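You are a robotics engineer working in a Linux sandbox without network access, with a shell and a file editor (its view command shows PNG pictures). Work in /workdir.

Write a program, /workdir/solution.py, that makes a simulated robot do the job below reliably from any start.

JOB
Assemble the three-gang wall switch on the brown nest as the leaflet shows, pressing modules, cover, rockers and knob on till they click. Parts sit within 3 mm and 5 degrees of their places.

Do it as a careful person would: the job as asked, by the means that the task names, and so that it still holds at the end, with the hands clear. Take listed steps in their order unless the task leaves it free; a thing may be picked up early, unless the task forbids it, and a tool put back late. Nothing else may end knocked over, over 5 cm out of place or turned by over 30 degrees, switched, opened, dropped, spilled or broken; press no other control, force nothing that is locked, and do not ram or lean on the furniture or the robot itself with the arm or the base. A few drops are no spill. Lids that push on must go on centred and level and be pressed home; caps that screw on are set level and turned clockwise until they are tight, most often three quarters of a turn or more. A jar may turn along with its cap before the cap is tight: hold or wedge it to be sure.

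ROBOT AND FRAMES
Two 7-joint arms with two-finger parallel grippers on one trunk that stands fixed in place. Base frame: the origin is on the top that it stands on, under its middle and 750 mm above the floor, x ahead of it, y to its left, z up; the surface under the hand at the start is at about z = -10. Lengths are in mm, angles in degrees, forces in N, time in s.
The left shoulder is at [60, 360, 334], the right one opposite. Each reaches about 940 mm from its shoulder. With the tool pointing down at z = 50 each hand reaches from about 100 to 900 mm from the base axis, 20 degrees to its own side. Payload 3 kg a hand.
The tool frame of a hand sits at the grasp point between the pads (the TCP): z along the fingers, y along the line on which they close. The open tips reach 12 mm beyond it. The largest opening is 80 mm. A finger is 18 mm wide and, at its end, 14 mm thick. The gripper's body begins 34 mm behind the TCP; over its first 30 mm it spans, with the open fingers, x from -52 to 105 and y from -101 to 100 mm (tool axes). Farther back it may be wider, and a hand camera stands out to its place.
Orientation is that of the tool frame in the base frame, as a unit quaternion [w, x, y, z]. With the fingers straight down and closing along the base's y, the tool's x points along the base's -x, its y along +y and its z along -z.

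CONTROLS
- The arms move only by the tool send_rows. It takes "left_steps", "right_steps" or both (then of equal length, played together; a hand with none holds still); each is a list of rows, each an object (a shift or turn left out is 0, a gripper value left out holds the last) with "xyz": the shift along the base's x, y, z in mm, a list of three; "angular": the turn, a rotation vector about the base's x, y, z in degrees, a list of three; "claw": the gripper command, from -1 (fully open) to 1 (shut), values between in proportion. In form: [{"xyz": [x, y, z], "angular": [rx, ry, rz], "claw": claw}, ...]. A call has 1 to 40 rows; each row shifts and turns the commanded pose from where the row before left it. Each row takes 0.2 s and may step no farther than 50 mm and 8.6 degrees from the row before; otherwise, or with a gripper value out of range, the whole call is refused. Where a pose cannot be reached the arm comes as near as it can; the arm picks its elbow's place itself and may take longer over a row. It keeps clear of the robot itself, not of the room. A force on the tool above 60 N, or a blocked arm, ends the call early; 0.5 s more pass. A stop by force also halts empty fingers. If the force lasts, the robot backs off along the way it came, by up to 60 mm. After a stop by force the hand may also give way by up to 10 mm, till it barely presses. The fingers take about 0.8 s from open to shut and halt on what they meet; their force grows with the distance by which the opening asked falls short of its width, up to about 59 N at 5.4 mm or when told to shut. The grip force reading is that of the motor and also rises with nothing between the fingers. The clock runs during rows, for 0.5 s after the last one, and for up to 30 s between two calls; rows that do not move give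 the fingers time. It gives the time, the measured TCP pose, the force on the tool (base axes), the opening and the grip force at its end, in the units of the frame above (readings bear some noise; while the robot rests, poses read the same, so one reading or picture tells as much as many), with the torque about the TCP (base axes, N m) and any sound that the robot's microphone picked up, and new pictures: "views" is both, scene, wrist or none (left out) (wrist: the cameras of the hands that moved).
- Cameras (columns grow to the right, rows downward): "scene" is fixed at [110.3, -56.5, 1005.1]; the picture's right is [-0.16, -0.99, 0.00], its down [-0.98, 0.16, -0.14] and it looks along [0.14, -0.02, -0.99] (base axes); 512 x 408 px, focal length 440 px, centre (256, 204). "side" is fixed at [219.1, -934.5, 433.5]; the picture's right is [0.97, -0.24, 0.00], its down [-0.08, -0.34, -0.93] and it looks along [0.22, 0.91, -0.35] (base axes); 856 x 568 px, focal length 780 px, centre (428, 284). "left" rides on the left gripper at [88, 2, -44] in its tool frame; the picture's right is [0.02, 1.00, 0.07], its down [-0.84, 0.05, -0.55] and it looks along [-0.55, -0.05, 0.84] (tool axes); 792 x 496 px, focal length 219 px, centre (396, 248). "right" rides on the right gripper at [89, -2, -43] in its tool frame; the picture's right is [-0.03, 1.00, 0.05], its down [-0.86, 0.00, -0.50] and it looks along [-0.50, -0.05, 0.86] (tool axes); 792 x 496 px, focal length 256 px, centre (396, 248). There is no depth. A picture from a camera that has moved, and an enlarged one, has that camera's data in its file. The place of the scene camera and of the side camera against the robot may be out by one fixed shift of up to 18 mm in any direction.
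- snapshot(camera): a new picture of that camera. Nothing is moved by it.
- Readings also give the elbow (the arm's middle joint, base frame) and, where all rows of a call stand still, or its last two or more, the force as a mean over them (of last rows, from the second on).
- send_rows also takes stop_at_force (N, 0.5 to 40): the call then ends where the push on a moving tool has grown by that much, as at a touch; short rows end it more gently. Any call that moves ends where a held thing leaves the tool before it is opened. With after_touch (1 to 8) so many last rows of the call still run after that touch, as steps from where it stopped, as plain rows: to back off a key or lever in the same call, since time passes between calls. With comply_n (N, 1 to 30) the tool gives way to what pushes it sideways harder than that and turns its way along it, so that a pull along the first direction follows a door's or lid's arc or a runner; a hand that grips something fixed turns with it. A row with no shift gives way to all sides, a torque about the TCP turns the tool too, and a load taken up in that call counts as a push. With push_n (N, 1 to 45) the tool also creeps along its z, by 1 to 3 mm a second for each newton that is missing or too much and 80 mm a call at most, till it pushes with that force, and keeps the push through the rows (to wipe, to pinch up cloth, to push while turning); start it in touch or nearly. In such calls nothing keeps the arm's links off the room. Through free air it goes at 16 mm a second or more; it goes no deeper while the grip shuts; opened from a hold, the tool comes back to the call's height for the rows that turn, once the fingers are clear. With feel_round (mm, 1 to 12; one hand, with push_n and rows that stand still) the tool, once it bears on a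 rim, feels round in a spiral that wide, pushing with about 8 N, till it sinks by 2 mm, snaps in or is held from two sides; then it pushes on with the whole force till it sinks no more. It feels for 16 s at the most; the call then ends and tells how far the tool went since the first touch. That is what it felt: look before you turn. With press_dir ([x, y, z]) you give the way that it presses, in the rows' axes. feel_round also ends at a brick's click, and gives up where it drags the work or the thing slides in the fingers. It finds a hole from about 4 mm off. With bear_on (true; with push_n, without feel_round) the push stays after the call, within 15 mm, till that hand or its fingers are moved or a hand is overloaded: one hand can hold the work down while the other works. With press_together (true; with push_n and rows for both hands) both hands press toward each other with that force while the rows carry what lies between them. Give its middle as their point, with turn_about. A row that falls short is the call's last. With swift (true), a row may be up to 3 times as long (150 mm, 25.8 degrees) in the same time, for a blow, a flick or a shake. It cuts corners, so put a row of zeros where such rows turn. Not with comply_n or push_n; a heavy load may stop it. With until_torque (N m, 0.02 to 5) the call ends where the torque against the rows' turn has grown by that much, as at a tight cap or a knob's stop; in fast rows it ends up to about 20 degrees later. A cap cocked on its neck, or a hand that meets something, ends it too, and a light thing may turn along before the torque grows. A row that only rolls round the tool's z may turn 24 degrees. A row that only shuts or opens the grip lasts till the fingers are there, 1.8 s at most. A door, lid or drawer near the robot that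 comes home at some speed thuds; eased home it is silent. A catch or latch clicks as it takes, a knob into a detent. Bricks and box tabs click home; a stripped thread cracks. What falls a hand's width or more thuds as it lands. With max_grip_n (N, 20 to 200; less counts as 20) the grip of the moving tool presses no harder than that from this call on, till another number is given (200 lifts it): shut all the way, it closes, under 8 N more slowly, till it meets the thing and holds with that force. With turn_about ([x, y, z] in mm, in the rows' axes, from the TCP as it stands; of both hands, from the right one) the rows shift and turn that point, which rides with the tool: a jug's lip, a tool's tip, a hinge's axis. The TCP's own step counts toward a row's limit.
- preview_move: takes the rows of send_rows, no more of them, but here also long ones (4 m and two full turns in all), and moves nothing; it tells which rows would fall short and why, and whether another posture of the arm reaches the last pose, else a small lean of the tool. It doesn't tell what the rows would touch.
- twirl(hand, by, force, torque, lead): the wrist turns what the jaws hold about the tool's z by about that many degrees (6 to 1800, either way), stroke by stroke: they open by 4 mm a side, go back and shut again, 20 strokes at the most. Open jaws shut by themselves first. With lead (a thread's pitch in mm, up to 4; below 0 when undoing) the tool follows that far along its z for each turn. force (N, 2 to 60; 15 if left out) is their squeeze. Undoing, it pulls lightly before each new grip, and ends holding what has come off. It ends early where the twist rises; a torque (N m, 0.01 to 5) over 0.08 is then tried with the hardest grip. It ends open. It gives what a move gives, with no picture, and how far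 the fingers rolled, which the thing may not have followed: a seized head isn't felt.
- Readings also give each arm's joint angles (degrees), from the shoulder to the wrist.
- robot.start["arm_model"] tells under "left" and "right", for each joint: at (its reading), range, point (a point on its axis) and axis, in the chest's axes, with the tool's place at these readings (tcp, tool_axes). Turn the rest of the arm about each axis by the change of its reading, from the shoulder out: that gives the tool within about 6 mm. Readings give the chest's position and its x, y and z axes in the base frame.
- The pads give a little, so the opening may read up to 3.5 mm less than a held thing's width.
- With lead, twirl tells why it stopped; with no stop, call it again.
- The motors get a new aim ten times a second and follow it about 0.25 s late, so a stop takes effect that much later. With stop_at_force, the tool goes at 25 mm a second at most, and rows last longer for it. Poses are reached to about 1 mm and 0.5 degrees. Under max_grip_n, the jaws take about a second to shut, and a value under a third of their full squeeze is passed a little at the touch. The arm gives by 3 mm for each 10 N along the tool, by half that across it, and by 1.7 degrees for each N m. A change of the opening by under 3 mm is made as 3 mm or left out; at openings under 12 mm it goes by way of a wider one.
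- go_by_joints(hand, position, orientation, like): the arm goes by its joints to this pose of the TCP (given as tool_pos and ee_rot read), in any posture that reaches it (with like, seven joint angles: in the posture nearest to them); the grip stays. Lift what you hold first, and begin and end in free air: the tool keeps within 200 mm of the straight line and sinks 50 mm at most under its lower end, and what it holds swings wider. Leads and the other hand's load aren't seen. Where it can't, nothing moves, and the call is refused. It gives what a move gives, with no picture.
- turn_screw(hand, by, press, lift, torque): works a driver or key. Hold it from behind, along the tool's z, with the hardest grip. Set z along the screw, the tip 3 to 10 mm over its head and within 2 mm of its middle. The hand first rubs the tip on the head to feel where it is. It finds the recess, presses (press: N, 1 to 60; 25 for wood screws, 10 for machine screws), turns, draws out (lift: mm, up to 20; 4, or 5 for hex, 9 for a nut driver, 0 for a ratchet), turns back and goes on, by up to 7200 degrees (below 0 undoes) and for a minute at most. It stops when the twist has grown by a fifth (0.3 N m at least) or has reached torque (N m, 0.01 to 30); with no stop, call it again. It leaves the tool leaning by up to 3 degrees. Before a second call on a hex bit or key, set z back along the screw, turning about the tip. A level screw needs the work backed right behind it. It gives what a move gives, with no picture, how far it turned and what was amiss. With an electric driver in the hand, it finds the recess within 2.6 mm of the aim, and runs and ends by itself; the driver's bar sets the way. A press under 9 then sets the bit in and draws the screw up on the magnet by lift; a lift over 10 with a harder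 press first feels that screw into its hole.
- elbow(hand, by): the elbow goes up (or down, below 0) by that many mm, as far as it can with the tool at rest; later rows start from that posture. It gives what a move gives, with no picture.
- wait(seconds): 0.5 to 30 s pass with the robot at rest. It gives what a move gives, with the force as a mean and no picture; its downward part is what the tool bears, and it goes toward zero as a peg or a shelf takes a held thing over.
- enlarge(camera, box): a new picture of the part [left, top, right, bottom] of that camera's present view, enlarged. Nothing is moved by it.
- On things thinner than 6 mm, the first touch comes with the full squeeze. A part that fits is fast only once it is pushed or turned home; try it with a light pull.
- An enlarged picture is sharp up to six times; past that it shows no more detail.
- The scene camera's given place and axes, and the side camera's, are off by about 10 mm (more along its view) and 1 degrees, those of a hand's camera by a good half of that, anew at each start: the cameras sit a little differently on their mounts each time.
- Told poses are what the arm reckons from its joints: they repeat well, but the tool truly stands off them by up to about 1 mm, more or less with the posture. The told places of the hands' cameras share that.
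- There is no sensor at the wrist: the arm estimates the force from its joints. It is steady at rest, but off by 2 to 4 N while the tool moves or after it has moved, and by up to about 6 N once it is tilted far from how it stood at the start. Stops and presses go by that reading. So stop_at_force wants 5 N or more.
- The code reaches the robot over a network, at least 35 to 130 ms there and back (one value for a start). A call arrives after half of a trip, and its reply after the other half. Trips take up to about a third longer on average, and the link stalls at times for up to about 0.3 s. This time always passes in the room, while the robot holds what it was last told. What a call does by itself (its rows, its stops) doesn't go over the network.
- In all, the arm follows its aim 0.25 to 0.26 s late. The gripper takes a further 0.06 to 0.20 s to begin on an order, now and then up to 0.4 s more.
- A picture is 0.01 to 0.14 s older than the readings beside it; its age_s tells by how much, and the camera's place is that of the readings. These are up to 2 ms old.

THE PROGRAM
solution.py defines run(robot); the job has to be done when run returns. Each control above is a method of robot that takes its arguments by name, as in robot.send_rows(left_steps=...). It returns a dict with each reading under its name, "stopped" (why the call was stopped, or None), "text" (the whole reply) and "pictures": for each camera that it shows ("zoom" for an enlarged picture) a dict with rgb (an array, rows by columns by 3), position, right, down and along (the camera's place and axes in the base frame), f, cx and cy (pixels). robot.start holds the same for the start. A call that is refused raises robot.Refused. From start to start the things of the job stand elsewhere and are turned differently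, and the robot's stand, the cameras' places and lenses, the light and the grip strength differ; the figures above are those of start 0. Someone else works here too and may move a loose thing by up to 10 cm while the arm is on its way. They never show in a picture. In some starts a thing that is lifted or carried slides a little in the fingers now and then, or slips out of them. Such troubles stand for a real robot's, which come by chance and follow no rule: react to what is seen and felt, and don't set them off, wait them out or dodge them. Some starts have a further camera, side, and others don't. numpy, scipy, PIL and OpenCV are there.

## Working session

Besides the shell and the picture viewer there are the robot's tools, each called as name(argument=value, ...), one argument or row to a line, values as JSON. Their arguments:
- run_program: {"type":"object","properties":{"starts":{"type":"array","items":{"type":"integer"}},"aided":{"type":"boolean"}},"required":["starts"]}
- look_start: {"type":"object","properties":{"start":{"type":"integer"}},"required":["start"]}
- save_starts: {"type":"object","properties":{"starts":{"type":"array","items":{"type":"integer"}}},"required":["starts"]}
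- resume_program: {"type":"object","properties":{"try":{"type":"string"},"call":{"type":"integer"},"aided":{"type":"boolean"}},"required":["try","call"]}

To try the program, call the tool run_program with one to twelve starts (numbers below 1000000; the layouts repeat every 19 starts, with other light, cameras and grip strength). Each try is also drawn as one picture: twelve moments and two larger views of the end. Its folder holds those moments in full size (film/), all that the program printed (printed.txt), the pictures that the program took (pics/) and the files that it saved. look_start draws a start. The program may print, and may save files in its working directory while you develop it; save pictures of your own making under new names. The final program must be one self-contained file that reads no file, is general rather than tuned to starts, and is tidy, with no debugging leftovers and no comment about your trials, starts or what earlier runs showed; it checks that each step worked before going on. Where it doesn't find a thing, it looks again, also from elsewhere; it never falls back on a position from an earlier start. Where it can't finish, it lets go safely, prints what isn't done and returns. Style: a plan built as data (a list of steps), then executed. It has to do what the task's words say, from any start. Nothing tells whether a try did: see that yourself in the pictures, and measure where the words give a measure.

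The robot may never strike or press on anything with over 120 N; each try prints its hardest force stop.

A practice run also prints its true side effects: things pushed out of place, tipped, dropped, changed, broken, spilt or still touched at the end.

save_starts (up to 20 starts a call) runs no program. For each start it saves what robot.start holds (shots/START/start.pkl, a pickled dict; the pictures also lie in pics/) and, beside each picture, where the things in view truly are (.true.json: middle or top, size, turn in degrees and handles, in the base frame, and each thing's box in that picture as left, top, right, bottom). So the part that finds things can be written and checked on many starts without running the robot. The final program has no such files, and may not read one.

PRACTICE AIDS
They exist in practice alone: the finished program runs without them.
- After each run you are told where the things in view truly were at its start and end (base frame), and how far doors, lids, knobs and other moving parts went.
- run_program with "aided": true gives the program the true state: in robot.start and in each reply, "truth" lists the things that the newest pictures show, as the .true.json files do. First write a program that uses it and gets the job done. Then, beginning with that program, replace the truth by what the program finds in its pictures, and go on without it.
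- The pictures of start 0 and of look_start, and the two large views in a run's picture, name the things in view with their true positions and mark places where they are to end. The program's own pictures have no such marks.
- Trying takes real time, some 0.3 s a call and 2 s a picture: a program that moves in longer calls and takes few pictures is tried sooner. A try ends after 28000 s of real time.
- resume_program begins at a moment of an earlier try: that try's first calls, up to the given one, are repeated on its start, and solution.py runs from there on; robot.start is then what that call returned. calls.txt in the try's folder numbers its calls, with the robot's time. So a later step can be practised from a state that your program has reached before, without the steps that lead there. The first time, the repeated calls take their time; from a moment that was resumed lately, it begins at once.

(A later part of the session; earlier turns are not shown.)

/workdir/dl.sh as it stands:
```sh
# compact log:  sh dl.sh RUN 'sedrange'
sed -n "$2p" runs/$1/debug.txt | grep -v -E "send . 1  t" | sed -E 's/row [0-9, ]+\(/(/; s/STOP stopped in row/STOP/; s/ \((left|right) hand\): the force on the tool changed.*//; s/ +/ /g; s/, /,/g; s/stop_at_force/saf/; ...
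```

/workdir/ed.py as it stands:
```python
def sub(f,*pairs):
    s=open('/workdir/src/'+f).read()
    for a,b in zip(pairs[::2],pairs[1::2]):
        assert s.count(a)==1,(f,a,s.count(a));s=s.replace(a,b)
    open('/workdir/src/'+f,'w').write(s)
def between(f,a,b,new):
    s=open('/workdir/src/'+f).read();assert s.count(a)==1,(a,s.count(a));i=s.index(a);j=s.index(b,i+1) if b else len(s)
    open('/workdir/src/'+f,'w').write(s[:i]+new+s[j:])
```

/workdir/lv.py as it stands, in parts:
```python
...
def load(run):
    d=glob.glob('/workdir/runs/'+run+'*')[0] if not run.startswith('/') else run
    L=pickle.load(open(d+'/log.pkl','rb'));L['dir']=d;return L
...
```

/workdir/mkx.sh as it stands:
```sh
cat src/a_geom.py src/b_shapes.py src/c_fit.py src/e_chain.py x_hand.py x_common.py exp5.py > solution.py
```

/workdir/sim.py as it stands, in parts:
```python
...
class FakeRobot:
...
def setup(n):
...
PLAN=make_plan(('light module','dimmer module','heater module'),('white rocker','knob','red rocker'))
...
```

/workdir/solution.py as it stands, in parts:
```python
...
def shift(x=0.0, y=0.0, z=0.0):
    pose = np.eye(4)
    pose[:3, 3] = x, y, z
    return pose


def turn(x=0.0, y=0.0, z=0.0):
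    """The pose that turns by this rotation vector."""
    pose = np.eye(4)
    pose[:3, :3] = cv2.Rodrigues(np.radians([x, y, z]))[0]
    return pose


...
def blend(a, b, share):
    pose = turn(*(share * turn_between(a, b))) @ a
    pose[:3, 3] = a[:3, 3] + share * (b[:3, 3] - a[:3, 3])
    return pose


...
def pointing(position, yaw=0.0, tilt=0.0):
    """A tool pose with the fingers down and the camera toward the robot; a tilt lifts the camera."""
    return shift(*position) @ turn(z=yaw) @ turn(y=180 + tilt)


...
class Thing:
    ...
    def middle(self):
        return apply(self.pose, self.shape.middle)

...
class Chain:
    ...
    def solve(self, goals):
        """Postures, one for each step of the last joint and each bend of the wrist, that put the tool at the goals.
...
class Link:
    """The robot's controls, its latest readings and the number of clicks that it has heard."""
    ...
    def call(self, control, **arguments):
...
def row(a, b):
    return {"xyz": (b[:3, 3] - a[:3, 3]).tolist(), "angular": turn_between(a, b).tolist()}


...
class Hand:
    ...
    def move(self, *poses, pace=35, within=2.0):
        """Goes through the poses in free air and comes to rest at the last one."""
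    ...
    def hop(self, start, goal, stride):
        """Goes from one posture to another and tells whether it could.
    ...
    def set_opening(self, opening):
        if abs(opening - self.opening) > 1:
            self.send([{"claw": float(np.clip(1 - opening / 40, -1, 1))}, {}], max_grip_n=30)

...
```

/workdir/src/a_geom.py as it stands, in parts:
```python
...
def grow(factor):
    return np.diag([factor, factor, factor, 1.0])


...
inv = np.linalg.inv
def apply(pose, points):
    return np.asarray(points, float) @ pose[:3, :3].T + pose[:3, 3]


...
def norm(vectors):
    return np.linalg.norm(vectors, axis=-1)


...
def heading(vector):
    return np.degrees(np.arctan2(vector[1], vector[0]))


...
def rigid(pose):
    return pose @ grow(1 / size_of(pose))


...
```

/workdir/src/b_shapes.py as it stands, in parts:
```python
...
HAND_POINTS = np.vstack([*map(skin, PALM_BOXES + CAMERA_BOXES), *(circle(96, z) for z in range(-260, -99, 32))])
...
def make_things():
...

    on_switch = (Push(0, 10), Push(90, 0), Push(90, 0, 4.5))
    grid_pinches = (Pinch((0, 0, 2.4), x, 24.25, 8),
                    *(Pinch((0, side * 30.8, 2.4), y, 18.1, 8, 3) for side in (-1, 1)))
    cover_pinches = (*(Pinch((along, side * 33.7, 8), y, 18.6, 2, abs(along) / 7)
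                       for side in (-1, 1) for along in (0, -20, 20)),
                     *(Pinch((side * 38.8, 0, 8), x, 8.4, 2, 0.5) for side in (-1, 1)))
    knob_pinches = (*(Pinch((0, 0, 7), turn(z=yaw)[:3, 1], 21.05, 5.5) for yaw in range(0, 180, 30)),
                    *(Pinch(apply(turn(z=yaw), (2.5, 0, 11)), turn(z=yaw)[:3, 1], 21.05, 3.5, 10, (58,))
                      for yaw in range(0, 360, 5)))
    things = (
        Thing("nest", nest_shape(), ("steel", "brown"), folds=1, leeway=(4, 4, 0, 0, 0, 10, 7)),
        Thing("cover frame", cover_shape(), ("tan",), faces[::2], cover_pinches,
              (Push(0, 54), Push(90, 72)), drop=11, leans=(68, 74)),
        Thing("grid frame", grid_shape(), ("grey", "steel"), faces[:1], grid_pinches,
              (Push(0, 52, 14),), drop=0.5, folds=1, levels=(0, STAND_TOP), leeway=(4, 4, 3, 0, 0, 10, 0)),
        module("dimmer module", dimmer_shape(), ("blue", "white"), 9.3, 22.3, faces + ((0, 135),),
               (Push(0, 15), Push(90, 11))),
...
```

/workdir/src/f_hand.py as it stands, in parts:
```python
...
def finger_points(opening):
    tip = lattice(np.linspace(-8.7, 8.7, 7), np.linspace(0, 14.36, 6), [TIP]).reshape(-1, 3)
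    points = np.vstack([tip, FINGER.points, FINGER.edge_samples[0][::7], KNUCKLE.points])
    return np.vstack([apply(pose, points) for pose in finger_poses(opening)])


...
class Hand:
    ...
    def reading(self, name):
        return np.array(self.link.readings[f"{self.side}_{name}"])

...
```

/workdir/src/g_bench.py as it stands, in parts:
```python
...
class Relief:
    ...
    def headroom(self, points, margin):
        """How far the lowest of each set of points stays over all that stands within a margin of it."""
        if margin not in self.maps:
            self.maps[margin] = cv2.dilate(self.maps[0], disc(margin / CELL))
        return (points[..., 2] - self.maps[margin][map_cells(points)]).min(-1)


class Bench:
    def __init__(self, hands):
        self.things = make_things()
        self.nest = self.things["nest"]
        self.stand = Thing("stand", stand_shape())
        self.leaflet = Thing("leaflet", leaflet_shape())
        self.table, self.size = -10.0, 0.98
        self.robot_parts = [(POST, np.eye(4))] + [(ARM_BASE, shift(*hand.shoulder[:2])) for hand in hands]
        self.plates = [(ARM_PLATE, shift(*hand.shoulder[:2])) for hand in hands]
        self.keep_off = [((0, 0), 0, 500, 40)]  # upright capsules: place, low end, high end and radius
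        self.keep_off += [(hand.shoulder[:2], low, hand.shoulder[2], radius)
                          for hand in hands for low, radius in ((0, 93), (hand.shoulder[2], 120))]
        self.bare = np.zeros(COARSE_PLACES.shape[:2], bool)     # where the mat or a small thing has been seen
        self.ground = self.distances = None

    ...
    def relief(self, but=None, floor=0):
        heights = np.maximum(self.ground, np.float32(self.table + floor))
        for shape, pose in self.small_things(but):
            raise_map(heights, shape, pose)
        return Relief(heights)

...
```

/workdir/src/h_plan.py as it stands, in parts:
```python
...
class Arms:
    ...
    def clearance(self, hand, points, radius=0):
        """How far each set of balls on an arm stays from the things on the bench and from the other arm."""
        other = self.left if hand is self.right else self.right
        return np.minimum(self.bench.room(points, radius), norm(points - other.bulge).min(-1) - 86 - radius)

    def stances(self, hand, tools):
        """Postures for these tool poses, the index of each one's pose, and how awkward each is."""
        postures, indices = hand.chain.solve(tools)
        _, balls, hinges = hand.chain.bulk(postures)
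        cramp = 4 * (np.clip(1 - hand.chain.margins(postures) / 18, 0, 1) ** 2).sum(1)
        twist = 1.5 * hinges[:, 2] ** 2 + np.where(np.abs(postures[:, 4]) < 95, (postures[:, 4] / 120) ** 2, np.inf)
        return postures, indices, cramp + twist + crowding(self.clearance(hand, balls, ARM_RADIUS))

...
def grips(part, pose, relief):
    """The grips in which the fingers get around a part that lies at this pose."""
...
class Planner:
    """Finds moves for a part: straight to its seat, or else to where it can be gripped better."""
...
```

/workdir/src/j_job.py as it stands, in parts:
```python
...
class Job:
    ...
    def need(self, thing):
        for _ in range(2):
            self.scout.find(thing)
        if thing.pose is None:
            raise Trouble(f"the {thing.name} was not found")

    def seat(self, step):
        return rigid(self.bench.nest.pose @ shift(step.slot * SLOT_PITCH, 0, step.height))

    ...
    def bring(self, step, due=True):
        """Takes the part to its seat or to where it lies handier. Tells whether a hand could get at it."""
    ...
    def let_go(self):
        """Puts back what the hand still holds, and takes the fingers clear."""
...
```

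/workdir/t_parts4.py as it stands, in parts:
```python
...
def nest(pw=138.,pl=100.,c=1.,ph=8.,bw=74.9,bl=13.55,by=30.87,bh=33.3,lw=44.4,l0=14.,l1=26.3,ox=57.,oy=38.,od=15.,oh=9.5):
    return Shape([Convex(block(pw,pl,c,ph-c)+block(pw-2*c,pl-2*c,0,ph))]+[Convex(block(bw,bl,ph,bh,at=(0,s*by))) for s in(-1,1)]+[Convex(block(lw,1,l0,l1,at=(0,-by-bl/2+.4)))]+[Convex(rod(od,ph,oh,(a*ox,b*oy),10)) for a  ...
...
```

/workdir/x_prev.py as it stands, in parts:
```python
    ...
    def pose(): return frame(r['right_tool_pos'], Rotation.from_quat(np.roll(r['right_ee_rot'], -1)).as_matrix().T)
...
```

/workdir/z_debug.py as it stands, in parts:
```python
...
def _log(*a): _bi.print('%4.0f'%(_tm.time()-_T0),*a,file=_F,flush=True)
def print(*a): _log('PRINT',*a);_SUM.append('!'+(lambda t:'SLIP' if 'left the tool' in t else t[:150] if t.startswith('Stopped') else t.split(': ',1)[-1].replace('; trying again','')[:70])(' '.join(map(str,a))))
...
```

```bash
cd /workdir && sh dl.sh 052_start7 '/TOSS red/,/MOVE red/' 330 | sed -n '25,36p'; sed -n '50,80p' sim.py; OMP_NUM_THREADS=1 python3 sim.py 14; cat src/e_chain.py | sed -n '1,100p'
```

```text
 574 r 4 t734 [190.9,-91.4,60.1] F [-1.2,0.5,-0.9] w 0.0 
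 574 REFUSED go_by_joints was refused: it found no way there; nothing moved
 575 r 4 t735 [174.5,-101.1,55.9] F [-1.1,1.0,-0.8] w 0.0 STOP stopped in (right hand): the arm was blocked (arm near the robots body); the commanded pose is now the measured o
 575 PRINT red rocker: stopped in (right hand): the arm was blocked (arm near the robots body); the commanded pose is now the measured one; trying again
 576 r 2 t736 [174.6,-101.1,55.9] F [-1.1,1.0,-0.9] w 2.0 
 576 r 2 t738 [175.4,-100.8,76.1] F [-0.7,2.4,-2.2] w 2.0 
 582 NOGO right [ 161.9 -108.9 14.4] yaw-7 tilt-27
 584 go_b r 0 t745 [356.5,-126.0,192.0] F [-1.1,2.2,-1.3] w 2.0 q [ 79 -13 -32 154 -45 52 -198] 
 585 go_b r 0 t747 [416.3,-229.0,338.4] F [-2.0,1.3,-0.4] w 2.0 q [ 48 -25 -24 139 -12 76 -194] 
 586 go_b r 0 t748 [321.2,-112.0,187.5] F [-1.1,1.4,0.3] w 2.0 q [ 57 -8 -10 149 -12 58 -188] 
 586 go_b r 0 t750 [163.3,-108.2,52.4] F [-1.3,0.9,-0.1] w 2.0 q [ 66 8 3 160 -11 39 -183] 
 587 r 2 t751 [163.2,-107.2,52.5] F [-1.4,1.3,-0.4] w 2.0 
        part=b.things[step.part];t0=time.time();o=[]
        for k in range(7):
            part=b.things[step.part];m=job.planner.next_move(part,job.seat(step),True)
            if m is None:
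                o2=min((s for s in PLAN if not b.things[s.part].seated and s is not step),key=lambda s:norm(b.things[s.part].middle-part.middle),default=None)
                if o2: part=b.things[o2.part];m=job.planner.next_move(part,job.seat(o2),False);o.append('['+part.name[:3]+']')
                if m is None: o.append('FAIL');part=b.things[step.part];break
            m.hand.move(m.take);m.hand.set_opening(m.grip.width);job.load=Load(part,m.grip.hold,m.grip.width,rigid(part.pose));part.pose=None
            try: job.carry(m.goal)
            except Trouble as e: o.append('NOCARRY')
            o.append('%s%s%.0f'%(m.hand.side[0].upper(),'' if m.to_seat else '~',m.cost))
            if m.to_seat: break
            part.pose=job.planner.settled(part,m.goal);part.last_place=part.middle
        part.pose=job.seat(step)@grow(b.size);part.seated=True
        out.append(step.part[:3]+':'+','.join(o)+('[%ds]'%(time.time()-t0) if time.time()-t0>6 else ''))
    return ' '.join(out)+' shun%d hops%d'%(sum(len(h.shunned) for h in job.arms.hands),job.link.robot.hops)
PLAN=make_plan(('light module','dimmer module','heater module'),('white rocker','knob','red rocker'))
def one(n): return '%d %s'%(n,play(setup(n),PLAN))
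if __name__=='__main__':
    from multiprocessing import Pool
    for r in Pool(2).imap(one,[int(a) for a in sys.argv[1:]] or range(19)): print(r,flush=True)
14 gri:L2 dim:R~23,R~8,L1[17s] hea:L~25,R~12,L6[28s] lig:L~25,R~9,L4[18s] cov:L3 red:R~7,L6[14s] whi:R~7,L2[8s] kno:FAIL shun1 hops225
# ----------------------------------------------------------------------------------------------
# The arms' joints
# ----------------------------------------------------------------------------------------------

ARM_RADIUS = 58


def dot(a, b):
    return (a * b).sum(-1, keepdims=True)


def angle_about(axis, a, b):
    return np.arctan2(dot(axis, np.cross(a, b)), dot(a, b))


class Chain:
    """The kinematics of one arm. All methods work on many postures (rows of seven angles) at once."""

    def __init__(self, model, chest):
        self.at = np.array(model["at"])
        self.low, self.high = np.array(model["range"]).T
        self.points, self.axes = apply(chest, model["point"]), np.array(model["axis"]) @ chest[:3, :3].T
        self.axes /= norm(self.axes)[:, None]
        self.tool = chest @ frame(model["tcp"], model["tool_axes"])
        self.skews = np.cross(np.eye(3), self.axes[:, None])

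    def state(self, postures):
        """The tool's pose, and a point on each joint's axis with that axis."""
        angles = np.radians(postures - self.at)[..., None, None]
        links = np.zeros((len(postures), 7, 4, 4)) + np.eye(4)
        links[..., :3, :3] += np.sin(angles) * self.skews + (1 - np.cos(angles)) * (self.skews @ self.skews)
        links[..., :3, 3] = self.points - (links[..., :3, :3] @ self.points[..., None])[..., 0]
        for joint in range(1, 7):
            links[:, joint] = links[:, joint - 1] @ links[:, joint]
        points, axes = ((links[..., :3, :3] @ each[..., None])[..., 0] for each in (self.points, self.axes))
        return links[:, 6] @ self.tool, points + links[..., :3, 3], axes

    def tool_at(self, posture):
        return self.state(posture[None])[0][0]

    def bulk(self, postures):
        """The tool's pose, the middles of balls that fill the arm from elbow to wrist, and the elbow's axis."""
        tools, points, axes = self.state(postures)
        elbow, wrist = points[:, 3], points[:, 4]
        balls = [*np.linspace(elbow, wrist, 6), *(elbow + side * axes[:, 3] for side in (-55, 55)),
                 *(wrist + side * axes[:, 5] for side in (-60, 60))]
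        return tools, np.stack(balls, 1), axes[:, 3]

    def margins(self, postures):
        """How far each joint stays from its limits."""
        return np.minimum(postures - self.low, self.high - postures)

    def follow(self, posture, goal):
        """The postures, nearest first, that put the tool at a nearby goal and are not far from the given one."""
        found, moved = list(self.solve(goal[None])[0]), posture
        for _ in range(12):
            (tool,), (points,), (axes,) = self.state(moved[None])
            error = np.concatenate([goal[:3, 3] - tool[:3, 3], 200 * np.radians(turn_between(tool, goal))])
            if norm(error) < 0.5:
                found.append(moved)
                break
            rates = np.hstack([np.cross(axes, tool[:3, 3] - points), 200 * axes])
            used = rates * np.clip(self.margins(moved) / 6, 0.02, 1)[:, None]
            change = used @ np.linalg.solve(rates.T @ used + 16 * np.eye(6), error)
            moved = np.clip(moved + np.degrees(change), self.low, self.high)
        return sorted((each for each in found if norm(each - posture) < 70), key=lambda each: norm(each - posture))

    def solve(self, goals):
        """Postures, one for each step of the last joint and each bend of the wrist, that put the tool at the goals.

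        Returns them with the indices of their goals.
        """
        (tool,), (points,), (axes,) = self.state(np.array([[0, 0, 0, 90, 0, 90, 0]]))
        senses = np.sign(axes.sum(1)) * [1, 1, 1, 1, 1, 1, -1]
        upper, fore, last = np.diff([*points[1::2], tool[:3, 3]], axis=0) @ [1j, 0, 1]
        choices = lattice(np.radians(np.arange(self.low[6] + 3, self.high[6], 5)), [-1, 1]).reshape(-1, 2)
        roll, branch = senses[6] * choices[:, :1], choices[:, 1:]
        x, y, z, tcp = (goals[:, None, :3, column] for column in range(4))
        outward = np.sin(roll) * y - np.cos(roll) * x
        reach = tcp - last.imag * outward + last.real * z - points[1]
        with np.errstate(invalid="ignore"):
            fold = np.arccos((dot(reach, reach) - abs(upper) ** 2 - abs(fore) ** 2) / (2 * abs(upper * fore)))
            elbow = fold + np.angle(1j * upper / fore)
            ahead = (upper * np.exp(-1j * elbow) - 1j * fore).real
            seen = dot(reach, outward) - 1j * dot(reach, z)
            bend = np.angle(seen * np.exp(1j * branch * np.arccos(ahead / abs(seen))))
        forearm = np.cos(bend) * outward - np.sin(bend) * z
        hinge = np.cross(reach, forearm)
        hinge /= norm(hinge)[..., None]
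        arm = np.cos(elbow) * forearm - np.sin(elbow) * np.cross(hinge, forearm)
        _, left, up = np.eye(3)
        pivot = np.cross(up, arm) * np.sign(dot(hinge, np.cross(up, arm)))
        pivot /= norm(pivot)[..., None] + 1e-12
        postures = senses * np.degrees(np.concatenate(np.broadcast_arrays(
            angle_about(up, left, pivot), angle_about(pivot, up, arm), angle_about(arm, pivot, hinge), elbow,
            angle_about(forearm, hinge, np.cross(outward, z)), bend + np.pi / 2, roll), -1))
        possible = self.margins(postures).min(-1) > 2
        return postures[possible], np.nonzero(possible)[0]
```

```bash
cd /workdir && cat > t4.py <<'E'
from sim import *
job=setup(14);b=job.bench;A=job.arms;h=A.right
for s in PLAN[:-1]: p=b.things[s.part];p.pose=job.seat(s)@grow(b.size);p.seated=True
k=b.things['knob'];rel=b.relief(k);print(k.middle,b.table,b.size,b.leaflet.pose[:3,3])
L=pickle.load(open('runs/052_start52/log.pkl','rb'));print(L['leaflet'][:3,3],L['nest'][:3,3],b.nest.pose[:3,3])
for g in grips(k,k.pose,rel):
    T=rigid(k.pose)@g.hold;yaw=heading(T[:3,1])-90;tilt=np.degrees(np.arcsin(T[2,0]))
    if tilt<50 or not -62<yaw<-10 or norm(T[:2,3]-[60,-360])<108: continue
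    body=apply(T,HAND_POINTS)[None];q,i,e=A.stances(h,T[None])
    print('%4.0f'%yaw,T[:3,3].round(1),'bite %.1f head %.1f clear %.1f'%(g.bite,rel.headroom(body,6)[0],A.clearance(h,body)[0]),HAND_POINTS[A.clearance(h,body[0][:,None]).argmin()].round(),len(q),e.min(initial=99).round(1),A.way(h,h.reading('joint angles'),T,38,finger_points(26)) is not None)
E
OMP_NUM_THREADS=1 python3 t4.py
```

```text
[ 159.   -398.      4.78] -2.0 0.9651162790697675 [ 348.42 -329.73   -2.41]
[ 347.64 -329.72   -2.14] [ 293.89 -295.54   -0.86] [ 294.79 -297.44   -2.  ]
 -58 [ 161.7 -402.4   18.8] bite 3.5 head 2.2 clear -0.6 [105. -20. -55.] 23 0.8 True
 -53 [ 162.1 -402.1   18.8] bite 3.5 head 2.2 clear 0.9 [105. -20. -55.] 23 0.8 True
 -48 [ 162.5 -401.8   18.8] bite 3.5 head 2.2 clear 2.4 [105. -20. -55.] 24 0.7 True
 -43 [ 162.8 -401.5   18.8] bite 3.5 head 2.2 clear 2.8 [ -34.   34. -260.] 24 0.7 True
 -38 [ 163.1 -401.2   18.8] bite 3.5 head 2.2 clear -3.2 [ -44.   18. -260.] 23 0.7 True
 -33 [ 163.3 -400.8   18.8] bite 3.5 head -21.8 clear -4.0 [ -34.   34. -260.] 24 0.6 True
 -28 [ 163.6 -400.4   18.8] bite 3.5 head -24.5 clear -4.0 [ -44.   18. -260.] 24 0.6 True
 -23 [ 163.8 -400.    18.8] bite 3.5 head -24.5 clear -4.0 [ -34.   34. -260.] 24 0.6 True
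 -18 [ 163.9 -399.6   18.8] bite 3.5 head -24.5 clear -4.0 [ -34.   34. -260.] 23 0.6 True
 -13 [ 164.  -399.2   18.8] bite 3.5 head -17.2 clear -4.0 [ -34.   34. -260.] 24 0.6 True
```

```bash
cd /workdir && cat > e1.py <<'E'
from ed import *
sub('b_shapes.py','''21.05, 3.5, 10, (58,))
                      for yaw in range(0, 360, 5)))''','''21.05, bite, 13 - bite, (tilt,))
                      for bite, tilt in ((3.5, 58), (2, 60)) for yaw in range(0, 360, 5)))''')
sub('g_bench.py','((0, 93),','((0, 90),')
E
python3 e1.py; OMP_NUM_THREADS=1 python3 sim.py
```

```text
0 gri:R2 dim:R~8,R4 hea:R~8,R4 lig:R~10,R3 cov:L2 red:L1 whi:L1 kno:L3 shun1 hops64
1 gri:R2 dim:R~9,R4 hea:R~10,L3 lig:R4 cov:R2 red:L1 whi:L2 kno:L1 shun1 hops70
2 gri:R2 dim:R4 hea:L3 lig:L~9,R3 cov:R2 red:L1 whi:L1 kno:L0 shun0 hops66
3 gri:R2 dim:L~6,L3[6s] hea:L3 lig:R3 cov:R2 red:R3 whi:R1 kno:L1 shun6 hops78
4 gri:R1 dim:R5 hea:R4 lig:L~9,R3 cov:R2 red:L1 whi:L1 kno:L1 shun0 hops74
5 gri:R1 dim:R~6,R4[9s] hea:L6 lig:R4 cov:R2 red:R2 whi:R2 kno:R2 shun0 hops74
6 gri:R1 dim:L3 hea:R8 lig:R4 cov:R2 red:L~4,L1[6s] whi:L1 kno:L0 shun1 hops89
7 gri:R2 dim:R4 hea:R~11,R4 lig:R3 cov:R2 red:R2 whi:L2 kno:L1 shun4 hops84
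8 gri:R2 dim:R4 hea:L3 lig:L~5,R3[10s] cov:R2 red:R1 whi:R1 kno:R0 shun0 hops62
9 gri:R2 dim:L5 hea:L3 lig:L~6,R3 cov:R2 red:R1 whi:L1 kno:L0 shun1 hops70
10 gri:R2 dim:R~8,R3[6s] hea:L3 lig:L~7,R3 cov:R2 red:L1 whi:R1 kno:L1 shun0 hops132
11 gri:R1 dim:R4 hea:L3 lig:L~7,R3 cov:R2 red:R2 whi:L~8,L0[6s] kno:L0 shun0 hops85
12 gri:R2 dim:L3 hea:L4 lig:R4 cov:R2 red:L1 whi:L0 kno:L0 shun0 hops68
13 gri:R1 dim:L4 hea:L5 lig:L6 cov:L2 red:L1 whi:L0 kno:L0 shun2 hops64
14 gri:L2 dim:R~23,R~8,L1[16s] hea:L~25,R~12,L6[26s] lig:L~25,L~19,L4[15s] cov:L3 red:R~7,L6[12s] whi:R~7,L2[7s] kno:R21[26s] shun1 hops236
15 gri:R1 dim:R4 hea:L3 lig:L~8,R3 cov:R2 red:R1 whi:R1 kno:L0 shun0 hops111
16 gri:R2 dim:L4 hea:L3 lig:L~7,R3 cov:R2 red:R5 whi:L1 kno:L0 shun0 hops87
17 gri:R2 dim:L5 hea:L3 lig:R6 cov:R2 red:R1 whi:R2 kno:R1 shun0 hops70
18 gri:R2 dim:R~7,R3 hea:R4 lig:R4 cov:R2 red:L1 whi:L1 kno:L0 shun0 hops73
```

```bash
cd /workdir && cat > z_flip.py <<'E'


# ---- practice harness: lays the cover on its face before its step
_FLIP=[False];_ptr=Planner.places_to_rest;_co=Job.carry_out
def _ptr2(s,part):
    P=_ptr(s,part)
    return np.array([p@shift(z=2*part.shape.middle[2])@turn(x=180) for p in P if abs(p[2,2])<0.5]) if _FLIP[0] else P
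def _co2(j,step):
    part=j.bench.things[step.part]
    for _ in range(3*(step.part=='cover frame')):
        j.need(part)
        if part.pose[2,2]<0: break
        _FLIP[0]=True;_log('FLIP');_SUM.append('FLIP')
        try: j.bring(step,due=False)
        except Trouble as e: print('flip:',e);j.let_go()
        _FLIP[0]=False
    _co(j,step)
Planner.places_to_rest=_ptr2;Job.carry_out=_co2
E
cat src/*.py z_debug.py z_flip.py > solution.py; python3 -c "import solution"
```

```text
(no output)
```

run_program(
  starts=[14,12,9],
  aided=true,
)

```text
start 14: the program ran to its end; ended at 2196 s after 1406 calls; force stops 0; side effects: none; picture: runs/054_start14/film.png
truly, at the start (base frame, mm): grid frame middle [252.0, -121.0, 13.0], turned -96.0 degrees; light switch module middle [212.0, -237.0, 9.0], turned -31.0 degrees; dimmer module middle [365.0, -656.0, 9.0], turned -161.0 degrees; heater switch module middle [151.0, -248.0, 9.0], turned -72.0 degrees; cover frame middle [113.0, -145.0, 4.0], turned 3.0 degrees; white rocker middle [117.0, -494.0, 3.0], turned -118.0 degrees; red rocker middle [162.0, -645.0, 3.0], turned -83.0 degrees; dimmer knob middle [159.0, -398.0, 5.0], turned 67.0 degrees; switch bench bin middle [614.0, 93.0, 28.0], turned -73.0 degrees; switch leaflet middle [439.0, -354.0, 128.0], turned -105.0 degrees
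truly, at the end (base frame, mm): grid frame middle [294.0, -296.0, 34.0], turned -96.0 degrees; light switch module middle [296.0, -274.0, 32.0], turned -96.0 degrees; dimmer module middle [294.0, -296.0, 37.0], turned 84.0 degrees; heater switch module middle [292.0, -318.0, 32.0], turned 84.0 degrees; cover frame middle [294.0, -296.0, 38.0], turned -96.0 degrees; white rocker middle [296.0, -274.0, 45.0], turned -96.0 degrees; red rocker middle [292.0, -318.0, 45.0], turned 84.0 degrees; dimmer knob middle [159.0, -398.0, 5.0], turned 67.0 degrees; boxed wall switch middle [528.0, -678.0, 97.0], turned -120.0 degrees; boxed wall switch middle [530.0, -679.0, 58.0], turned -123.0 degrees; switch leaflet middle [439.0, -354.0, 128.0], turned -105.0 degrees
ldh wkr table -1.6 size 0.970 grid:L dimm:R~x2 dimm:L snap8 nogo heat:L~ heat:R~ heat:L snap4 ligh:L~x2 ligh:L snap4 FLIP cove:L~x2 cove:L snap35 red :R~ red :L snap16 whit:R~ whit:L snap16 noswingx2 nogo noswing nogo noswing nogo !no hand can grip it where it lies nogo noswing nogox3 !no hand can grip it where it lies nogo noswing nogox3 !no hand can grip it where it lies nogo noswing nogox4 !no hand can grip it where it lies noswing nogo noswing nogo noswing nogo noswing nogo !no hand can grip it where it lies noswing nogo noswing nogo noswing nogo noswing nogo noswing nogo !no hand can grip it where it lies noswing nogo noswing nogo noswing nogo noswing nogo !no hand can grip it where it lies noswing nogo noswing nogo noswing nogo noswing nogo !no hand can grip it where it lies noswing nogo noswing nogo noswing nogo noswing nogo !no hand can grip it where it lies noswing nogo noswing  | 2059 s

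start 12: the program ran to its end; ended at 992 s after 777 calls; force stops 0; side effects: none; picture: runs/054_start12/film.png
truly, at the start (base frame, mm): grid frame middle [312.0, 143.0, 11.0], turned -87.0 degrees; light switch module middle [268.0, -245.0, 7.0], turned -146.0 degrees; dimmer module middle [387.0, -261.0, 7.0], turned -38.0 degrees; heater switch module middle [443.0, -171.0, 7.0], turned 106.0 degrees; cover frame middle [471.0, 226.0, 2.0], turned -130.0 degrees; white rocker middle [298.0, 57.0, 1.0], turned -93.0 degrees; red rocker middle [332.0, -341.0, 1.0], turned 174.0 degrees; dimmer knob middle [454.0, 89.0, 3.0], turned 5.0 degrees; boxed wall switch middle [620.0, -396.0, 86.0], turned -95.0 degrees; boxed wall switch middle [622.0, -397.0, 50.0], turned -98.0 degrees; switch leaflet middle [652.0, -57.0, 136.0], turned -92.0 degrees; boxed wall switch middle [624.0, -397.0, 15.0], turned -101.0 degrees; switch bench bin middle [707.0, 286.0, 27.0], turned -80.0 degrees
truly, at the end (base frame, mm): grid frame middle [365.0, -37.0, 31.0], turned -95.0 degrees; light switch module middle [368.0, -16.0, 29.0], turned 85.0 degrees; dimmer module middle [365.0, -37.0, 34.0], turned -95.0 degrees; heater switch module middle [363.0, -58.0, 29.0], turned -96.0 degrees; cover frame middle [365.0, -37.0, 34.0], turned -95.0 degrees; white rocker middle [368.0, -16.0, 42.0], turned -95.0 degrees; red rocker middle [363.0, -58.0, 42.0], turned 84.0 degrees; dimmer knob middle [365.0, -37.0, 49.0], turned 6.0 degrees
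ldh wkr table -3.1 size 0.926 grid:R dimm:L !it does not show in the fingers dimm:L !it does not show in the fingers dimm:Lx2 snap14 heat:L snap12 ligh:L snap14 FLIP cove:L~x2 cove:L snap5 red :L snap16 whit:L snap36 knob:L snap6 | 811 s

start 9: the program ran to its end; ended at 761 s after 656 calls; force stops 0; side effects: none; picture: runs/054_start9/film.png
truly, at the start (base frame, mm): grid frame middle [270.0, 188.0, 9.0], turned -84.0 degrees; light switch module middle [134.0, -180.0, 5.0], turned 86.0 degrees; dimmer module middle [312.0, -180.0, 5.0], turned 7.0 degrees; heater switch module middle [502.0, -274.0, 5.0], turned -20.0 degrees; cover frame middle [388.0, 194.0, 0.0], turned -44.0 degrees; white rocker middle [281.0, -294.0, -1.0], turned 62.0 degrees; red rocker middle [270.0, 2.0, -1.0], turned 164.0 degrees; dimmer knob middle [375.0, -79.0, 1.0], turned 3.0 degrees; boxed wall switch middle [688.0, -254.0, 91.0], turned -87.0 degrees; switch leaflet middle [649.0, 56.0, 117.0], turned -81.0 degrees; boxed wall switch middle [690.0, -254.0, 52.0], turned -90.0 degrees; switch bench bin middle [582.0, 433.0, 24.0], turned -29.0 degrees; boxed wall switch middle [692.0, -254.0, 14.0], turned -93.0 degrees
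truly, at the end (base frame, mm): grid frame middle [348.0, 26.0, 30.0], turned -84.0 degrees; light switch module middle [346.0, 48.0, 28.0], turned 97.0 degrees; dimmer module middle [348.0, 26.0, 33.0], turned -83.0 degrees; heater switch module middle [351.0, 4.0, 28.0], turned -84.0 degrees; cover frame middle [348.0, 26.0, 34.0], turned -84.0 degrees; white rocker middle [346.0, 48.0, 41.0], turned 97.0 degrees; red rocker middle [351.0, 4.0, 41.0], turned 96.0 degrees; dimmer knob middle [348.0, 26.0, 49.0], turned 16.0 degrees
ldh wkr table -5.6 size 0.969 grid:R dimm:L snap23 heat:L snap22 nogo ligh:L~ ligh:R snap21 FLIP cove:R~x2 cove:R snap41 red :R snap1 whit:L snap1 knob:L snap21 | 608 s
```

```bash
cd /workdir && sh dl.sh 054_start14 '/DONE white/,$' 200 | sed -n '8,40p' | sed -E 's/F \[[^]]*\] //; s/go_by_joints was refused//; s/right hand would fall short//'; sh dl.sh 054_start12 '/MOVE dimmer/,/DONE dimmer/' 150 | grep -E "fit#|PRINT|MOVE" | head -30
```

```text
 941 l 2 t1192 [249.4,620.4,380.5] w 13.8 
 942 go_b r 0 t1195 [273.4,-519.5,178.5] w 27.1 q [-35 -14 -10 158 11 68 -8] 
 942 REFUSED : it found no way there; nothing moved
 942 go_b r 0 t1196 [231.9,-454.5,105.1] w 27.1 q [-32 0 -9 162 16 65 -7] 
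 942 REFUSED : it found no way there; nothing moved
 943 go_b r 0 t1197 [199.6,-426.2,78.7] w 27.1 q [-20 7 -18 164 18 63 -6] 
 943 REFUSED : it found no way there; nothing moved
 943 r 5 t1198 [173.2,-410.2,64.8] w 27.1 
 943 NOSWING right [-56 -43 2 150 1 73 -10] [-14 15 -22 166 21 62 -6]
 944 r 6 t1200 [172.4,-411.2,144.8] w 27.1 
 944 REFUSED : it found no way there; nothing moved
 944 REFUSED : it found no way there; nothing moved
 944 r 3 t1201 [172.2,-410.3,140.7] w 27.1 
 944 NOSWING right [-19 -10 -24 169 8 78 6] [-13 3 -27 169 13 69 1]
 944 NOGO right [ 161.2 -403.1 20.6] yaw-54 tilt60
 944 REFUSED : it found no way there; nothing moved
 944 REFUSED : it found no way there; nothing moved
 945 r 4 t1202 [172.7,-409.2,137.0] w 27.1 
 945 NOSWING right [-22 -9 -21 169 9 77 5] [-11 15 -22 166 19 62 -6]
 945 NOGO right [ 161.6 -402.8 20.6] yaw-49 tilt60
 945 REFUSED : it found no way there; nothing moved
 945 REFUSED : it found no way there; nothing moved
 945 r 4 t1203 [172.7,-409.3,137.0] w 27.1 
 945 NOSWING right [-21 -8 -21 169 9 76 5] [-18 15 -21 167 23 62 -6]
 945 NOGO right [ 160.9 -403.3 20.6] yaw-59 tilt60
 946 go_b r 0 t1204 [303.2,-554.2,220.6] w 27.1 q [-31 -14 -12 149 4 73 5] 
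 946 go_b r 0 t1206 [390.3,-660.8,398.8] w 27.1 q [-41 -20 -1 130 0 70 5] 
 947 go_b r 0 t1208 [335.5,-536.3,272.0] w 27.1 q [ 9 -29 -38 148 -18 76 15] 
 948 go_b r 0 t1210 [213.7,-391.3,140.3] w 27.1 q [ 58 -39 -76 166 -35 83 26] 
 948 r 2 t1211 [214.9,-391.0,141.0] w 27.1 
 950 recognise knob v126 0.88 fit#390 q0.94 [ 159. -398.5 -1.6] yaw24.3 tilt0.0 d [-0.1 -0.2 0. ]
 950 CONFIRM knob 0.88 [ 159. -398.5 -1.6] yaw24.3 tilt0.0 -> [ 159. -398.5 -1.6] yaw24.3 tilt0.0
 950 PRINT knob: no hand can grip it where it lies; trying again
 132 MOVE dimmer left seat cost 3.5 w45 take [ 383. -258.3 12. ] yaw-38 tilt-21 put [365.5 -41.9 38.1] yaw-96 tilt66
 133 <genexpr> dimmer v48 0.70 fit#130 q0.76 [ 387.4 -261.2 7.5] yaw-217.7 tilt87.2 d [0.6 0.1 0. ]
 147 fit#133 v49 dimmer q0.79 [-2.3 0.2 1.9 -0.2 2.3 -1. 0. ]
 147 fit#134 v49 grid frame q0.65 [-0.1 0.6 -0.4 0. 0. 0.2 0. ]
 150 fit#135 v50 dimmer q0.73 [ 0. -0. -0.3 0.1 2.8 0.3 0. ]
 150 fit#136 v50 grid frame q0.67 [-0.2 0. 0.2 0. 0. 0.1 0. ]
 153 fit#137 v51 dimmer q0.78 [ 1.6 -0.2 -1. 0.5 -4.7 0.8 0. ]
 153 PRINT dimmer: it does not show in the fingers; trying again
 178 MOVE dimmer left seat cost 3.3 w44 take [ 382.8 -258.3 12.2] yaw-38 tilt-21 put [365.3 -40.2 37.8] yaw-95 tilt66
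 179 <genexpr> dimmer v52 0.70 fit#138 q0.76 [ 386.4 -260.1 7.6] yaw-218.7 tilt87.3 d [-0.2 1.2 -1.2]
 191 fit#141 v53 dimmer q0.77 [-1. -0.2 0.4 0.5 -0.2 0.3 0. ]
 191 PRINT dimmer: it does not show in the fingers; trying again
 207 MOVE dimmer left seat cost 3.4 w44 take [ 383.6 -257.1 12.1] yaw-39 tilt-21 put [365.2 -40.7 37.8] yaw-95 tilt66
 208 <genexpr> dimmer v54 0.71 fit#142 q0.76 [ 387.6 -260.4 7.4] yaw-218.8 tilt87.2 d [ 0.2 -0.3 -0.8]
 221 fit#145 v55 dimmer q0.82 [-1.8 0.2 1.4 -0.2 4.1 -0.4 0. ]
 221 fit#146 v55 grid frame q0.68 [-0. 0. -0.3 0. 0. -0.1 0. ]
 224 fit#147 v56 dimmer q0.74 [-0.1 0. 0. -0.1 0.1 -0.3 0. ]
 224 fit#148 v56 grid frame q0.57 [-0. 0. 0.3 0. 0. 0.2 0. ]
 235 fit#149 v57 dimmer q0.74 [ 0. -0. -0. -0.1 -0. -0.1 0. ]
 238 fit#150 v58 dimmer q0.24 [-1.8 -0.4 1.5 0. 0. -0. 0. ]
 238 fit#151 v58 dimmer q0.49 [-1.7 -2.8 -2.1 1.5 -1. -0.3 0. ]
 238 fit#152 v58 dimmer q0.48 [ 1.7 -3.6 -10.7 -1.3 -1.2 -0.4 0. ]
 238 fit#153 v58 dimmer q0.47 [ -2. -2.6 -11.6 -1.3 -0.7 -0.7 0. ]
 238 fit#154 v58 grid frame q0.55 [ 0.3 0.3 -1.5 0. 0. -0.2 0. ]
 242 recognise dimmer v60 0.40 fit#158 q0.51 [366.4 -26.7 47.6] yaw84.6 tilt0.0 d [ 0.4 -1.4 -0.1]
 264 recognise dimmer v62 0.15 fit#181 q0.20 [348.4 -37.9 7.3] yaw84.5 tilt87.0 d [ 0.6 -1.4 -0. ]
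 270 recognise dimmer v62 0.25 fit#208 q0.33 [352. -30.1 14.6] yaw84.3 tilt41.4 d [ 2.1 -0.3 -0.6]
 278 recognise dimmer v63 0.21 fit#220 q0.30 [379.5 -47.5 21.2] yaw84.3 tilt180.0 d [ 6.6 -0.3 0. ]
 295 recognise dimmer v65 0.30 fit#251 q0.38 [363.2 -46. 15.2] yaw84.5 tilt180.0 d [ 1.4 0.7 -0. ]
 306 recognise dimmer v66 0.30 fit#277 q0.38 [363.2 -46. 15.2] yaw84.6 tilt180.0 d [ 1.6 1. -0. ]
```

```bash
cd /workdir && cat > t4.py <<'E'
from sim import *
for n in sorted(int(d) for d in os.listdir('shots') if d.isdigit()):
    st=pickle.load(open(f'/workdir/shots/{n}/start.pkl','rb'));rb=FakeRobot(st);job=Job(rb)
    print(n,*[(h.told_mount[:3,3].round(0),h.told_mount[:3,2].round(2)) for h in job.arms.hands][1],job.arms.right.shoulder.round(1),end=' | ' if n%2==0 else '\n')
for r in ('052_start52','054_start14'):
    L=pickle.load(open(f'runs/{r}/log.pkl','rb'));v=[v for v in L['views'] if v['side']=='right'][-1];M=inv(v['tool'])@v['pose'];print(r,M[:3,3],M[:3,2])
E
sed -i '1a import os' t4.py; python3 t4.py; grep -A14 "DONE white" runs/054_start14/debug.txt | tail -3 | cut -c1-200;  sed -n '/DONE white/,$p' runs/054_start14/debug.txt | grep -E "preview|STOP" | cut -c1-250 | head -5
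```

```text
0 [ 89.  -2. -44.] [-0.5  -0.05  0.86] [  60.2 -359.9  334. ] | 1 [ 91.   4. -44.] [-0.63  0.05  0.78] [  60.1 -360.   334.1]
2 [ 89.  -5. -46.] [-0.57 -0.01  0.82] [  59.9 -360.   334. ] | 3 [ 89.   4. -41.] [-0.54  0.03  0.84] [  60.1 -360.   334. ]
4 [ 91.  -5. -43.] [-0.53 -0.05  0.85] [  60.1 -360.   334.1] | 5 [ 90.  -5. -46.] [-0.5  -0.01  0.87] [  60.1 -359.9  334. ]
6 [ 89.   3. -47.] [-0.51 -0.06  0.86] [  60.1 -359.9  334.2] | 7 [ 91.  -5. -43.] [-0.52  0.04  0.85] [  59.8 -359.8  333.9]
8 [ 86.   7. -42.] [-0.52  0.03  0.86] [  60.2 -359.9  333.9] | 9 [ 91.   3. -46.] [-0.49  0.01  0.87] [  60.1 -360.   334. ]
10 [ 93.  -3. -48.] [-0.56  0.05  0.83] [  60.2 -360.   334.1] | 11 [ 90.   1. -44.] [-0.57 -0.01  0.82] [  60.3 -360.1  334. ]
12 [ 84.   5. -43.] [-0.53  0.01  0.85] [  60.1 -360.   334. ] | 13 [ 83.  -2. -44.] [-0.6  -0.01  0.8 ] [  60.1 -360.1  334.1]
14 [ 90.   1. -41.] [-0.63 -0.03  0.78] [  59.9 -360.   334.2] | 15 [ 88.   3. -42.] [-0.62  0.01  0.79] [  60.  -360.   334.1]
16 [ 90.   6. -42.] [-0.56  0.01  0.83] [  60.  -359.9  334. ] | 17 [ 94.   5. -47.] [-0.58  0.05  0.81] [  60.  -360.   333.9]
18 [ 86.   4. -44.] [-0.56 -0.03  0.83] [  60.  -359.9  333.9] | 052_start52 [ 91.25  -7.38 -46.74] [-0.58  0.03  0.81]
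054_start14 [ 90.45   1.51 -45.58] [-0.63 -0.04  0.78]
 943     go_b r 0  t1197 [199.6, -426.2, 78.7] F [-1.7, 1.5, 0.5] w 27.1 q [-20   7 -18 164  18  63  -6]  
 943   REFUSED go_by_joints was refused: it found no way there; nothing moved
 943     send r 5  t1198 [173.2, -410.2, 64.8] F [-0.1, 0.7, -0.9] w 27.1   
 991   preview right hand would fall short: row 1, 2 (row 1: the arm would meet the robot's body; short by 23.0 mm and 1.0 degrees; another posture of the arm reaches the last pose)
 993   preview right hand would fall short: row 1, 2 (row 1: the arm would meet the robot's body; short by 23.0 mm and 4.0 degrees; another posture of the arm reaches the last pose)
 994   preview right hand would fall short: row 1, 2 (row 1: the arm would meet the robot's body; short by 23.0 mm and 6.0 degrees; another posture of the arm reaches the last pose)
1035   preview right hand would fall short: row 1, 2 (row 1: the arm would meet the robot's body; short by 23.0 mm and 2.0 degrees; no clear posture reaches the last pose from here; it does with the tool turned by [-6.0, 6.0, 13.0] degrees about the 
1037   preview right hand would fall short: row 1, 2 (row 1: the arm would meet the robot's body; short by 24.0 mm and 4.0 degrees; another posture of the arm reaches the last pose)
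```

```bash
cd /workdir && cat > x_prev.py <<'E'
import re
def run(robot):
    link=Link(robot);h=Hand(link,'right');h.set_opening(27)
    B=np.array([60,-360.]);K=np.array([159,-398.3]);u=(K-B)/norm(K-B);F=open('prev.txt','w')
    h.move(shift(-30,0,390-h.pose[2,3])@h.pose,pointing((300,-560,380),-45,0),pointing((260,-500,200),-50,50),within=9)
    S=pointing((*(B+175*u),75),-50,58);Q=h.chain.solve(S[None])[0];Q=Q[np.abs(Q[:,4])<80]
    for q1 in (-40,-15,10,35,60):
        q=Q[np.abs(Q[:,0]-q1).argmin()]
        if not h.hop(h.reading('joint angles'),q,300): print('nohop');continue
        out=[]
        for z in (19,40,60,100):
            A=pointing((*(B+160*u),z),-50,58);C=pointing((*(B+90*u),z),-50,58)
            P=h.pose;n=5
            rows=[row(P,blend(P,A,1/n))]*n+[row(A,blend(A,C,1/35))]*35
            t=link.call('preview_move',right_steps=rows)['text'];print(q1,z,t,file=F)
            m=re.search(r'\(row (\d+)[^:]*: ([^;]*); short by ([\d.]+)',t)
            out.append('ok' if not m else '%.0f%s'%(160-2*(int(m.group(1))-5),m.group(2)[-4:]))
        print(h.reading('joint angles').round(),*out)
    h.move(pointing((260,-500,200),-50,50),within=9)
E
cat src/[a-f]*.py x_prev.py > solution.py
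```

```text
(no output)
```

run_program(
  starts=[14],
  aided=true,
)

```text
start 14: the program ran to its end; ended at 18 s after 28 calls; force stops 0; side effects: none; picture: runs/055_start14/film.png
truly, at the start (base frame, mm): grid frame middle [252.0, -121.0, 13.0], turned -96.0 degrees; light switch module middle [212.0, -237.0, 9.0], turned -31.0 degrees; dimmer module middle [365.0, -656.0, 9.0], turned -161.0 degrees; heater switch module middle [151.0, -248.0, 9.0], turned -72.0 degrees; cover frame middle [113.0, -145.0, 4.0], turned 3.0 degrees; white rocker middle [117.0, -494.0, 3.0], turned -118.0 degrees; red rocker middle [162.0, -645.0, 3.0], turned -83.0 degrees; dimmer knob middle [159.0, -398.0, 5.0], turned 67.0 degrees; switch bench bin middle [614.0, 93.0, 28.0], turned -73.0 degrees; switch leaflet middle [439.0, -354.0, 128.0], turned -105.0 degrees
truly, at the end (base frame, mm): grid frame middle [252.0, -121.0, 13.0], turned -96.0 degrees; light switch module middle [212.0, -237.0, 9.0], turned -31.0 degrees; dimmer module middle [365.0, -656.0, 9.0], turned -161.0 degrees; heater switch module middle [151.0, -248.0, 9.0], turned -72.0 degrees; cover frame middle [113.0, -145.0, 4.0], turned 3.0 degrees; white rocker middle [117.0, -494.0, 3.0], turned -118.0 degrees; red rocker middle [162.0, -645.0, 3.0], turned -83.0 degrees; dimmer knob middle [159.0, -398.0, 5.0], turned 67.0 degrees; switch leaflet middle [480.0, -372.0, 128.0], turned -96.0 degrees; boxed wall switch middle [528.0, -678.0, 97.0], turned -120.0 degrees; boxed wall switch middle [530.0, -679.0, 58.0], turned -123.0 degrees; switch bench bin middle [614.0, 93.0, 28.0], turned -73.0 degrees; boxed wall switch middle [531.0, -680.0, 18.0], turned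 -126.0 degrees
[-42.  13.   7. 158.  13.  67.   4.] ok ok ok ok
[-15.  13. -18. 158.  19.  68.  -1.] ok ok ok ok
[  5.  16. -35. 157.  24.  70.  -5.] ok ok ok ok
[ 29.  25. -56. 156.  34.  76. -15.] ok ok ok ok
[ 59.  78. -72. 151.  61. 115. -44.] ok ok ok ok
```

```bash
cd /workdir && sed -E 's/row ([0-9]+)[0-9, ]*\(/row \1 (/; s/right hand would fall short//' runs/055_start14/prev.txt | grep -E '^-?[0-9]+ [0-9]+ ' | cut -c1-130
```

```text
-40 19 every row is in reach
-40 40 every row is in reach
-40 60 every row is in reach
-40 100 every row is in reach
-15 19 every row is in reach
-15 40 every row is in reach
-15 60 every row is in reach
-15 100 every row is in reach
10 19 every row is in reach
10 40 every row is in reach
10 60 every row is in reach
10 100 every row is in reach
35 19 every row is in reach
35 40 every row is in reach
35 60 every row is in reach
35 100 every row is in reach
60 19 every row is in reach
60 40 every row is in reach
60 60 every row is in reach
60 100 every row is in reach
```

```bash
cd /workdir && python3 - <<'E'
s=open('x_prev.py').read()
s=s.replace("(-40,-15,10,35,60)","(-60,-40,-15,10,30)").replace("[row(A,blend(A,C,1/35))]*35","[row(A,blend(A,C,1/7))]*7").replace("160-2*(int(m.group(1))-5)","160-10*(int(m.group(1))-5)+float(m.group(3))")
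s=s.replace("for z in (19,40,60,100):","for yaw,z in itertools.product((-50,-42),(19,30,45,60,100)):").replace("z),-50,58)","z),yaw,58)")
open('x_prev.py','w').write(s)
E
cat src/[a-f]*.py x_prev.py > solution.py
```

```text
(no output)
```

run_program(
  starts=[14],
  aided=true,
)

```text
start 14: the program ran to its end; ended at 19 s after 58 calls; force stops 0; side effects: none; picture: runs/056_start14/film.png
truly, at the start (base frame, mm): grid frame middle [252.0, -121.0, 13.0], turned -96.0 degrees; light switch module middle [212.0, -237.0, 9.0], turned -31.0 degrees; dimmer module middle [365.0, -656.0, 9.0], turned -161.0 degrees; heater switch module middle [151.0, -248.0, 9.0], turned -72.0 degrees; cover frame middle [113.0, -145.0, 4.0], turned 3.0 degrees; white rocker middle [117.0, -494.0, 3.0], turned -118.0 degrees; red rocker middle [162.0, -645.0, 3.0], turned -83.0 degrees; dimmer knob middle [159.0, -398.0, 5.0], turned 67.0 degrees; switch bench bin middle [614.0, 93.0, 28.0], turned -73.0 degrees; switch leaflet middle [439.0, -354.0, 128.0], turned -105.0 degrees
truly, at the end (base frame, mm): grid frame middle [252.0, -121.0, 13.0], turned -96.0 degrees; light switch module middle [212.0, -237.0, 9.0], turned -31.0 degrees; dimmer module middle [365.0, -656.0, 9.0], turned -161.0 degrees; heater switch module middle [151.0, -248.0, 9.0], turned -72.0 degrees; cover frame middle [113.0, -145.0, 4.0], turned 3.0 degrees; white rocker middle [117.0, -494.0, 3.0], turned -118.0 degrees; red rocker middle [162.0, -645.0, 3.0], turned -83.0 degrees; dimmer knob middle [159.0, -398.0, 5.0], turned 67.0 degrees; switch leaflet middle [439.0, -354.0, 128.0], turned -105.0 degrees; boxed wall switch middle [528.0, -678.0, 97.0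], turned -120.0 degrees; boxed wall switch middle [530.0, -679.0, 58.0], turned -123.0 degrees; switch bench bin middle [614.0, 93.0, 28.0], turned -73.0 degrees; boxed wall switch middle [531.0, -680.0, 18.0], turned -126.0 degrees
[-63.  14.  26. 158.   8.  66.   9.] 110body 120body 124body 124body 124body 110body 116body 120body 120body 120body
[-43.  13.   8. 158.  13.  67.   4.] 110body 120body 124body 124body 124body 110body 116body 120body 120body 120body
[-16.  13. -17. 158.  19.  68.  -1.] 110body 120body 124body 124body 124body 110body 117body 120body 120body 120body
[  5.  16. -35. 157.  24.  70.  -6.] 110body 120body 124body 124body 124body 110body 117body 120body 120body 120body
[ 29.  25. -56. 156.  34.  76. -14.] 110body 120body 120body 120body 124body 110body 116body 119body 119body 119body
```

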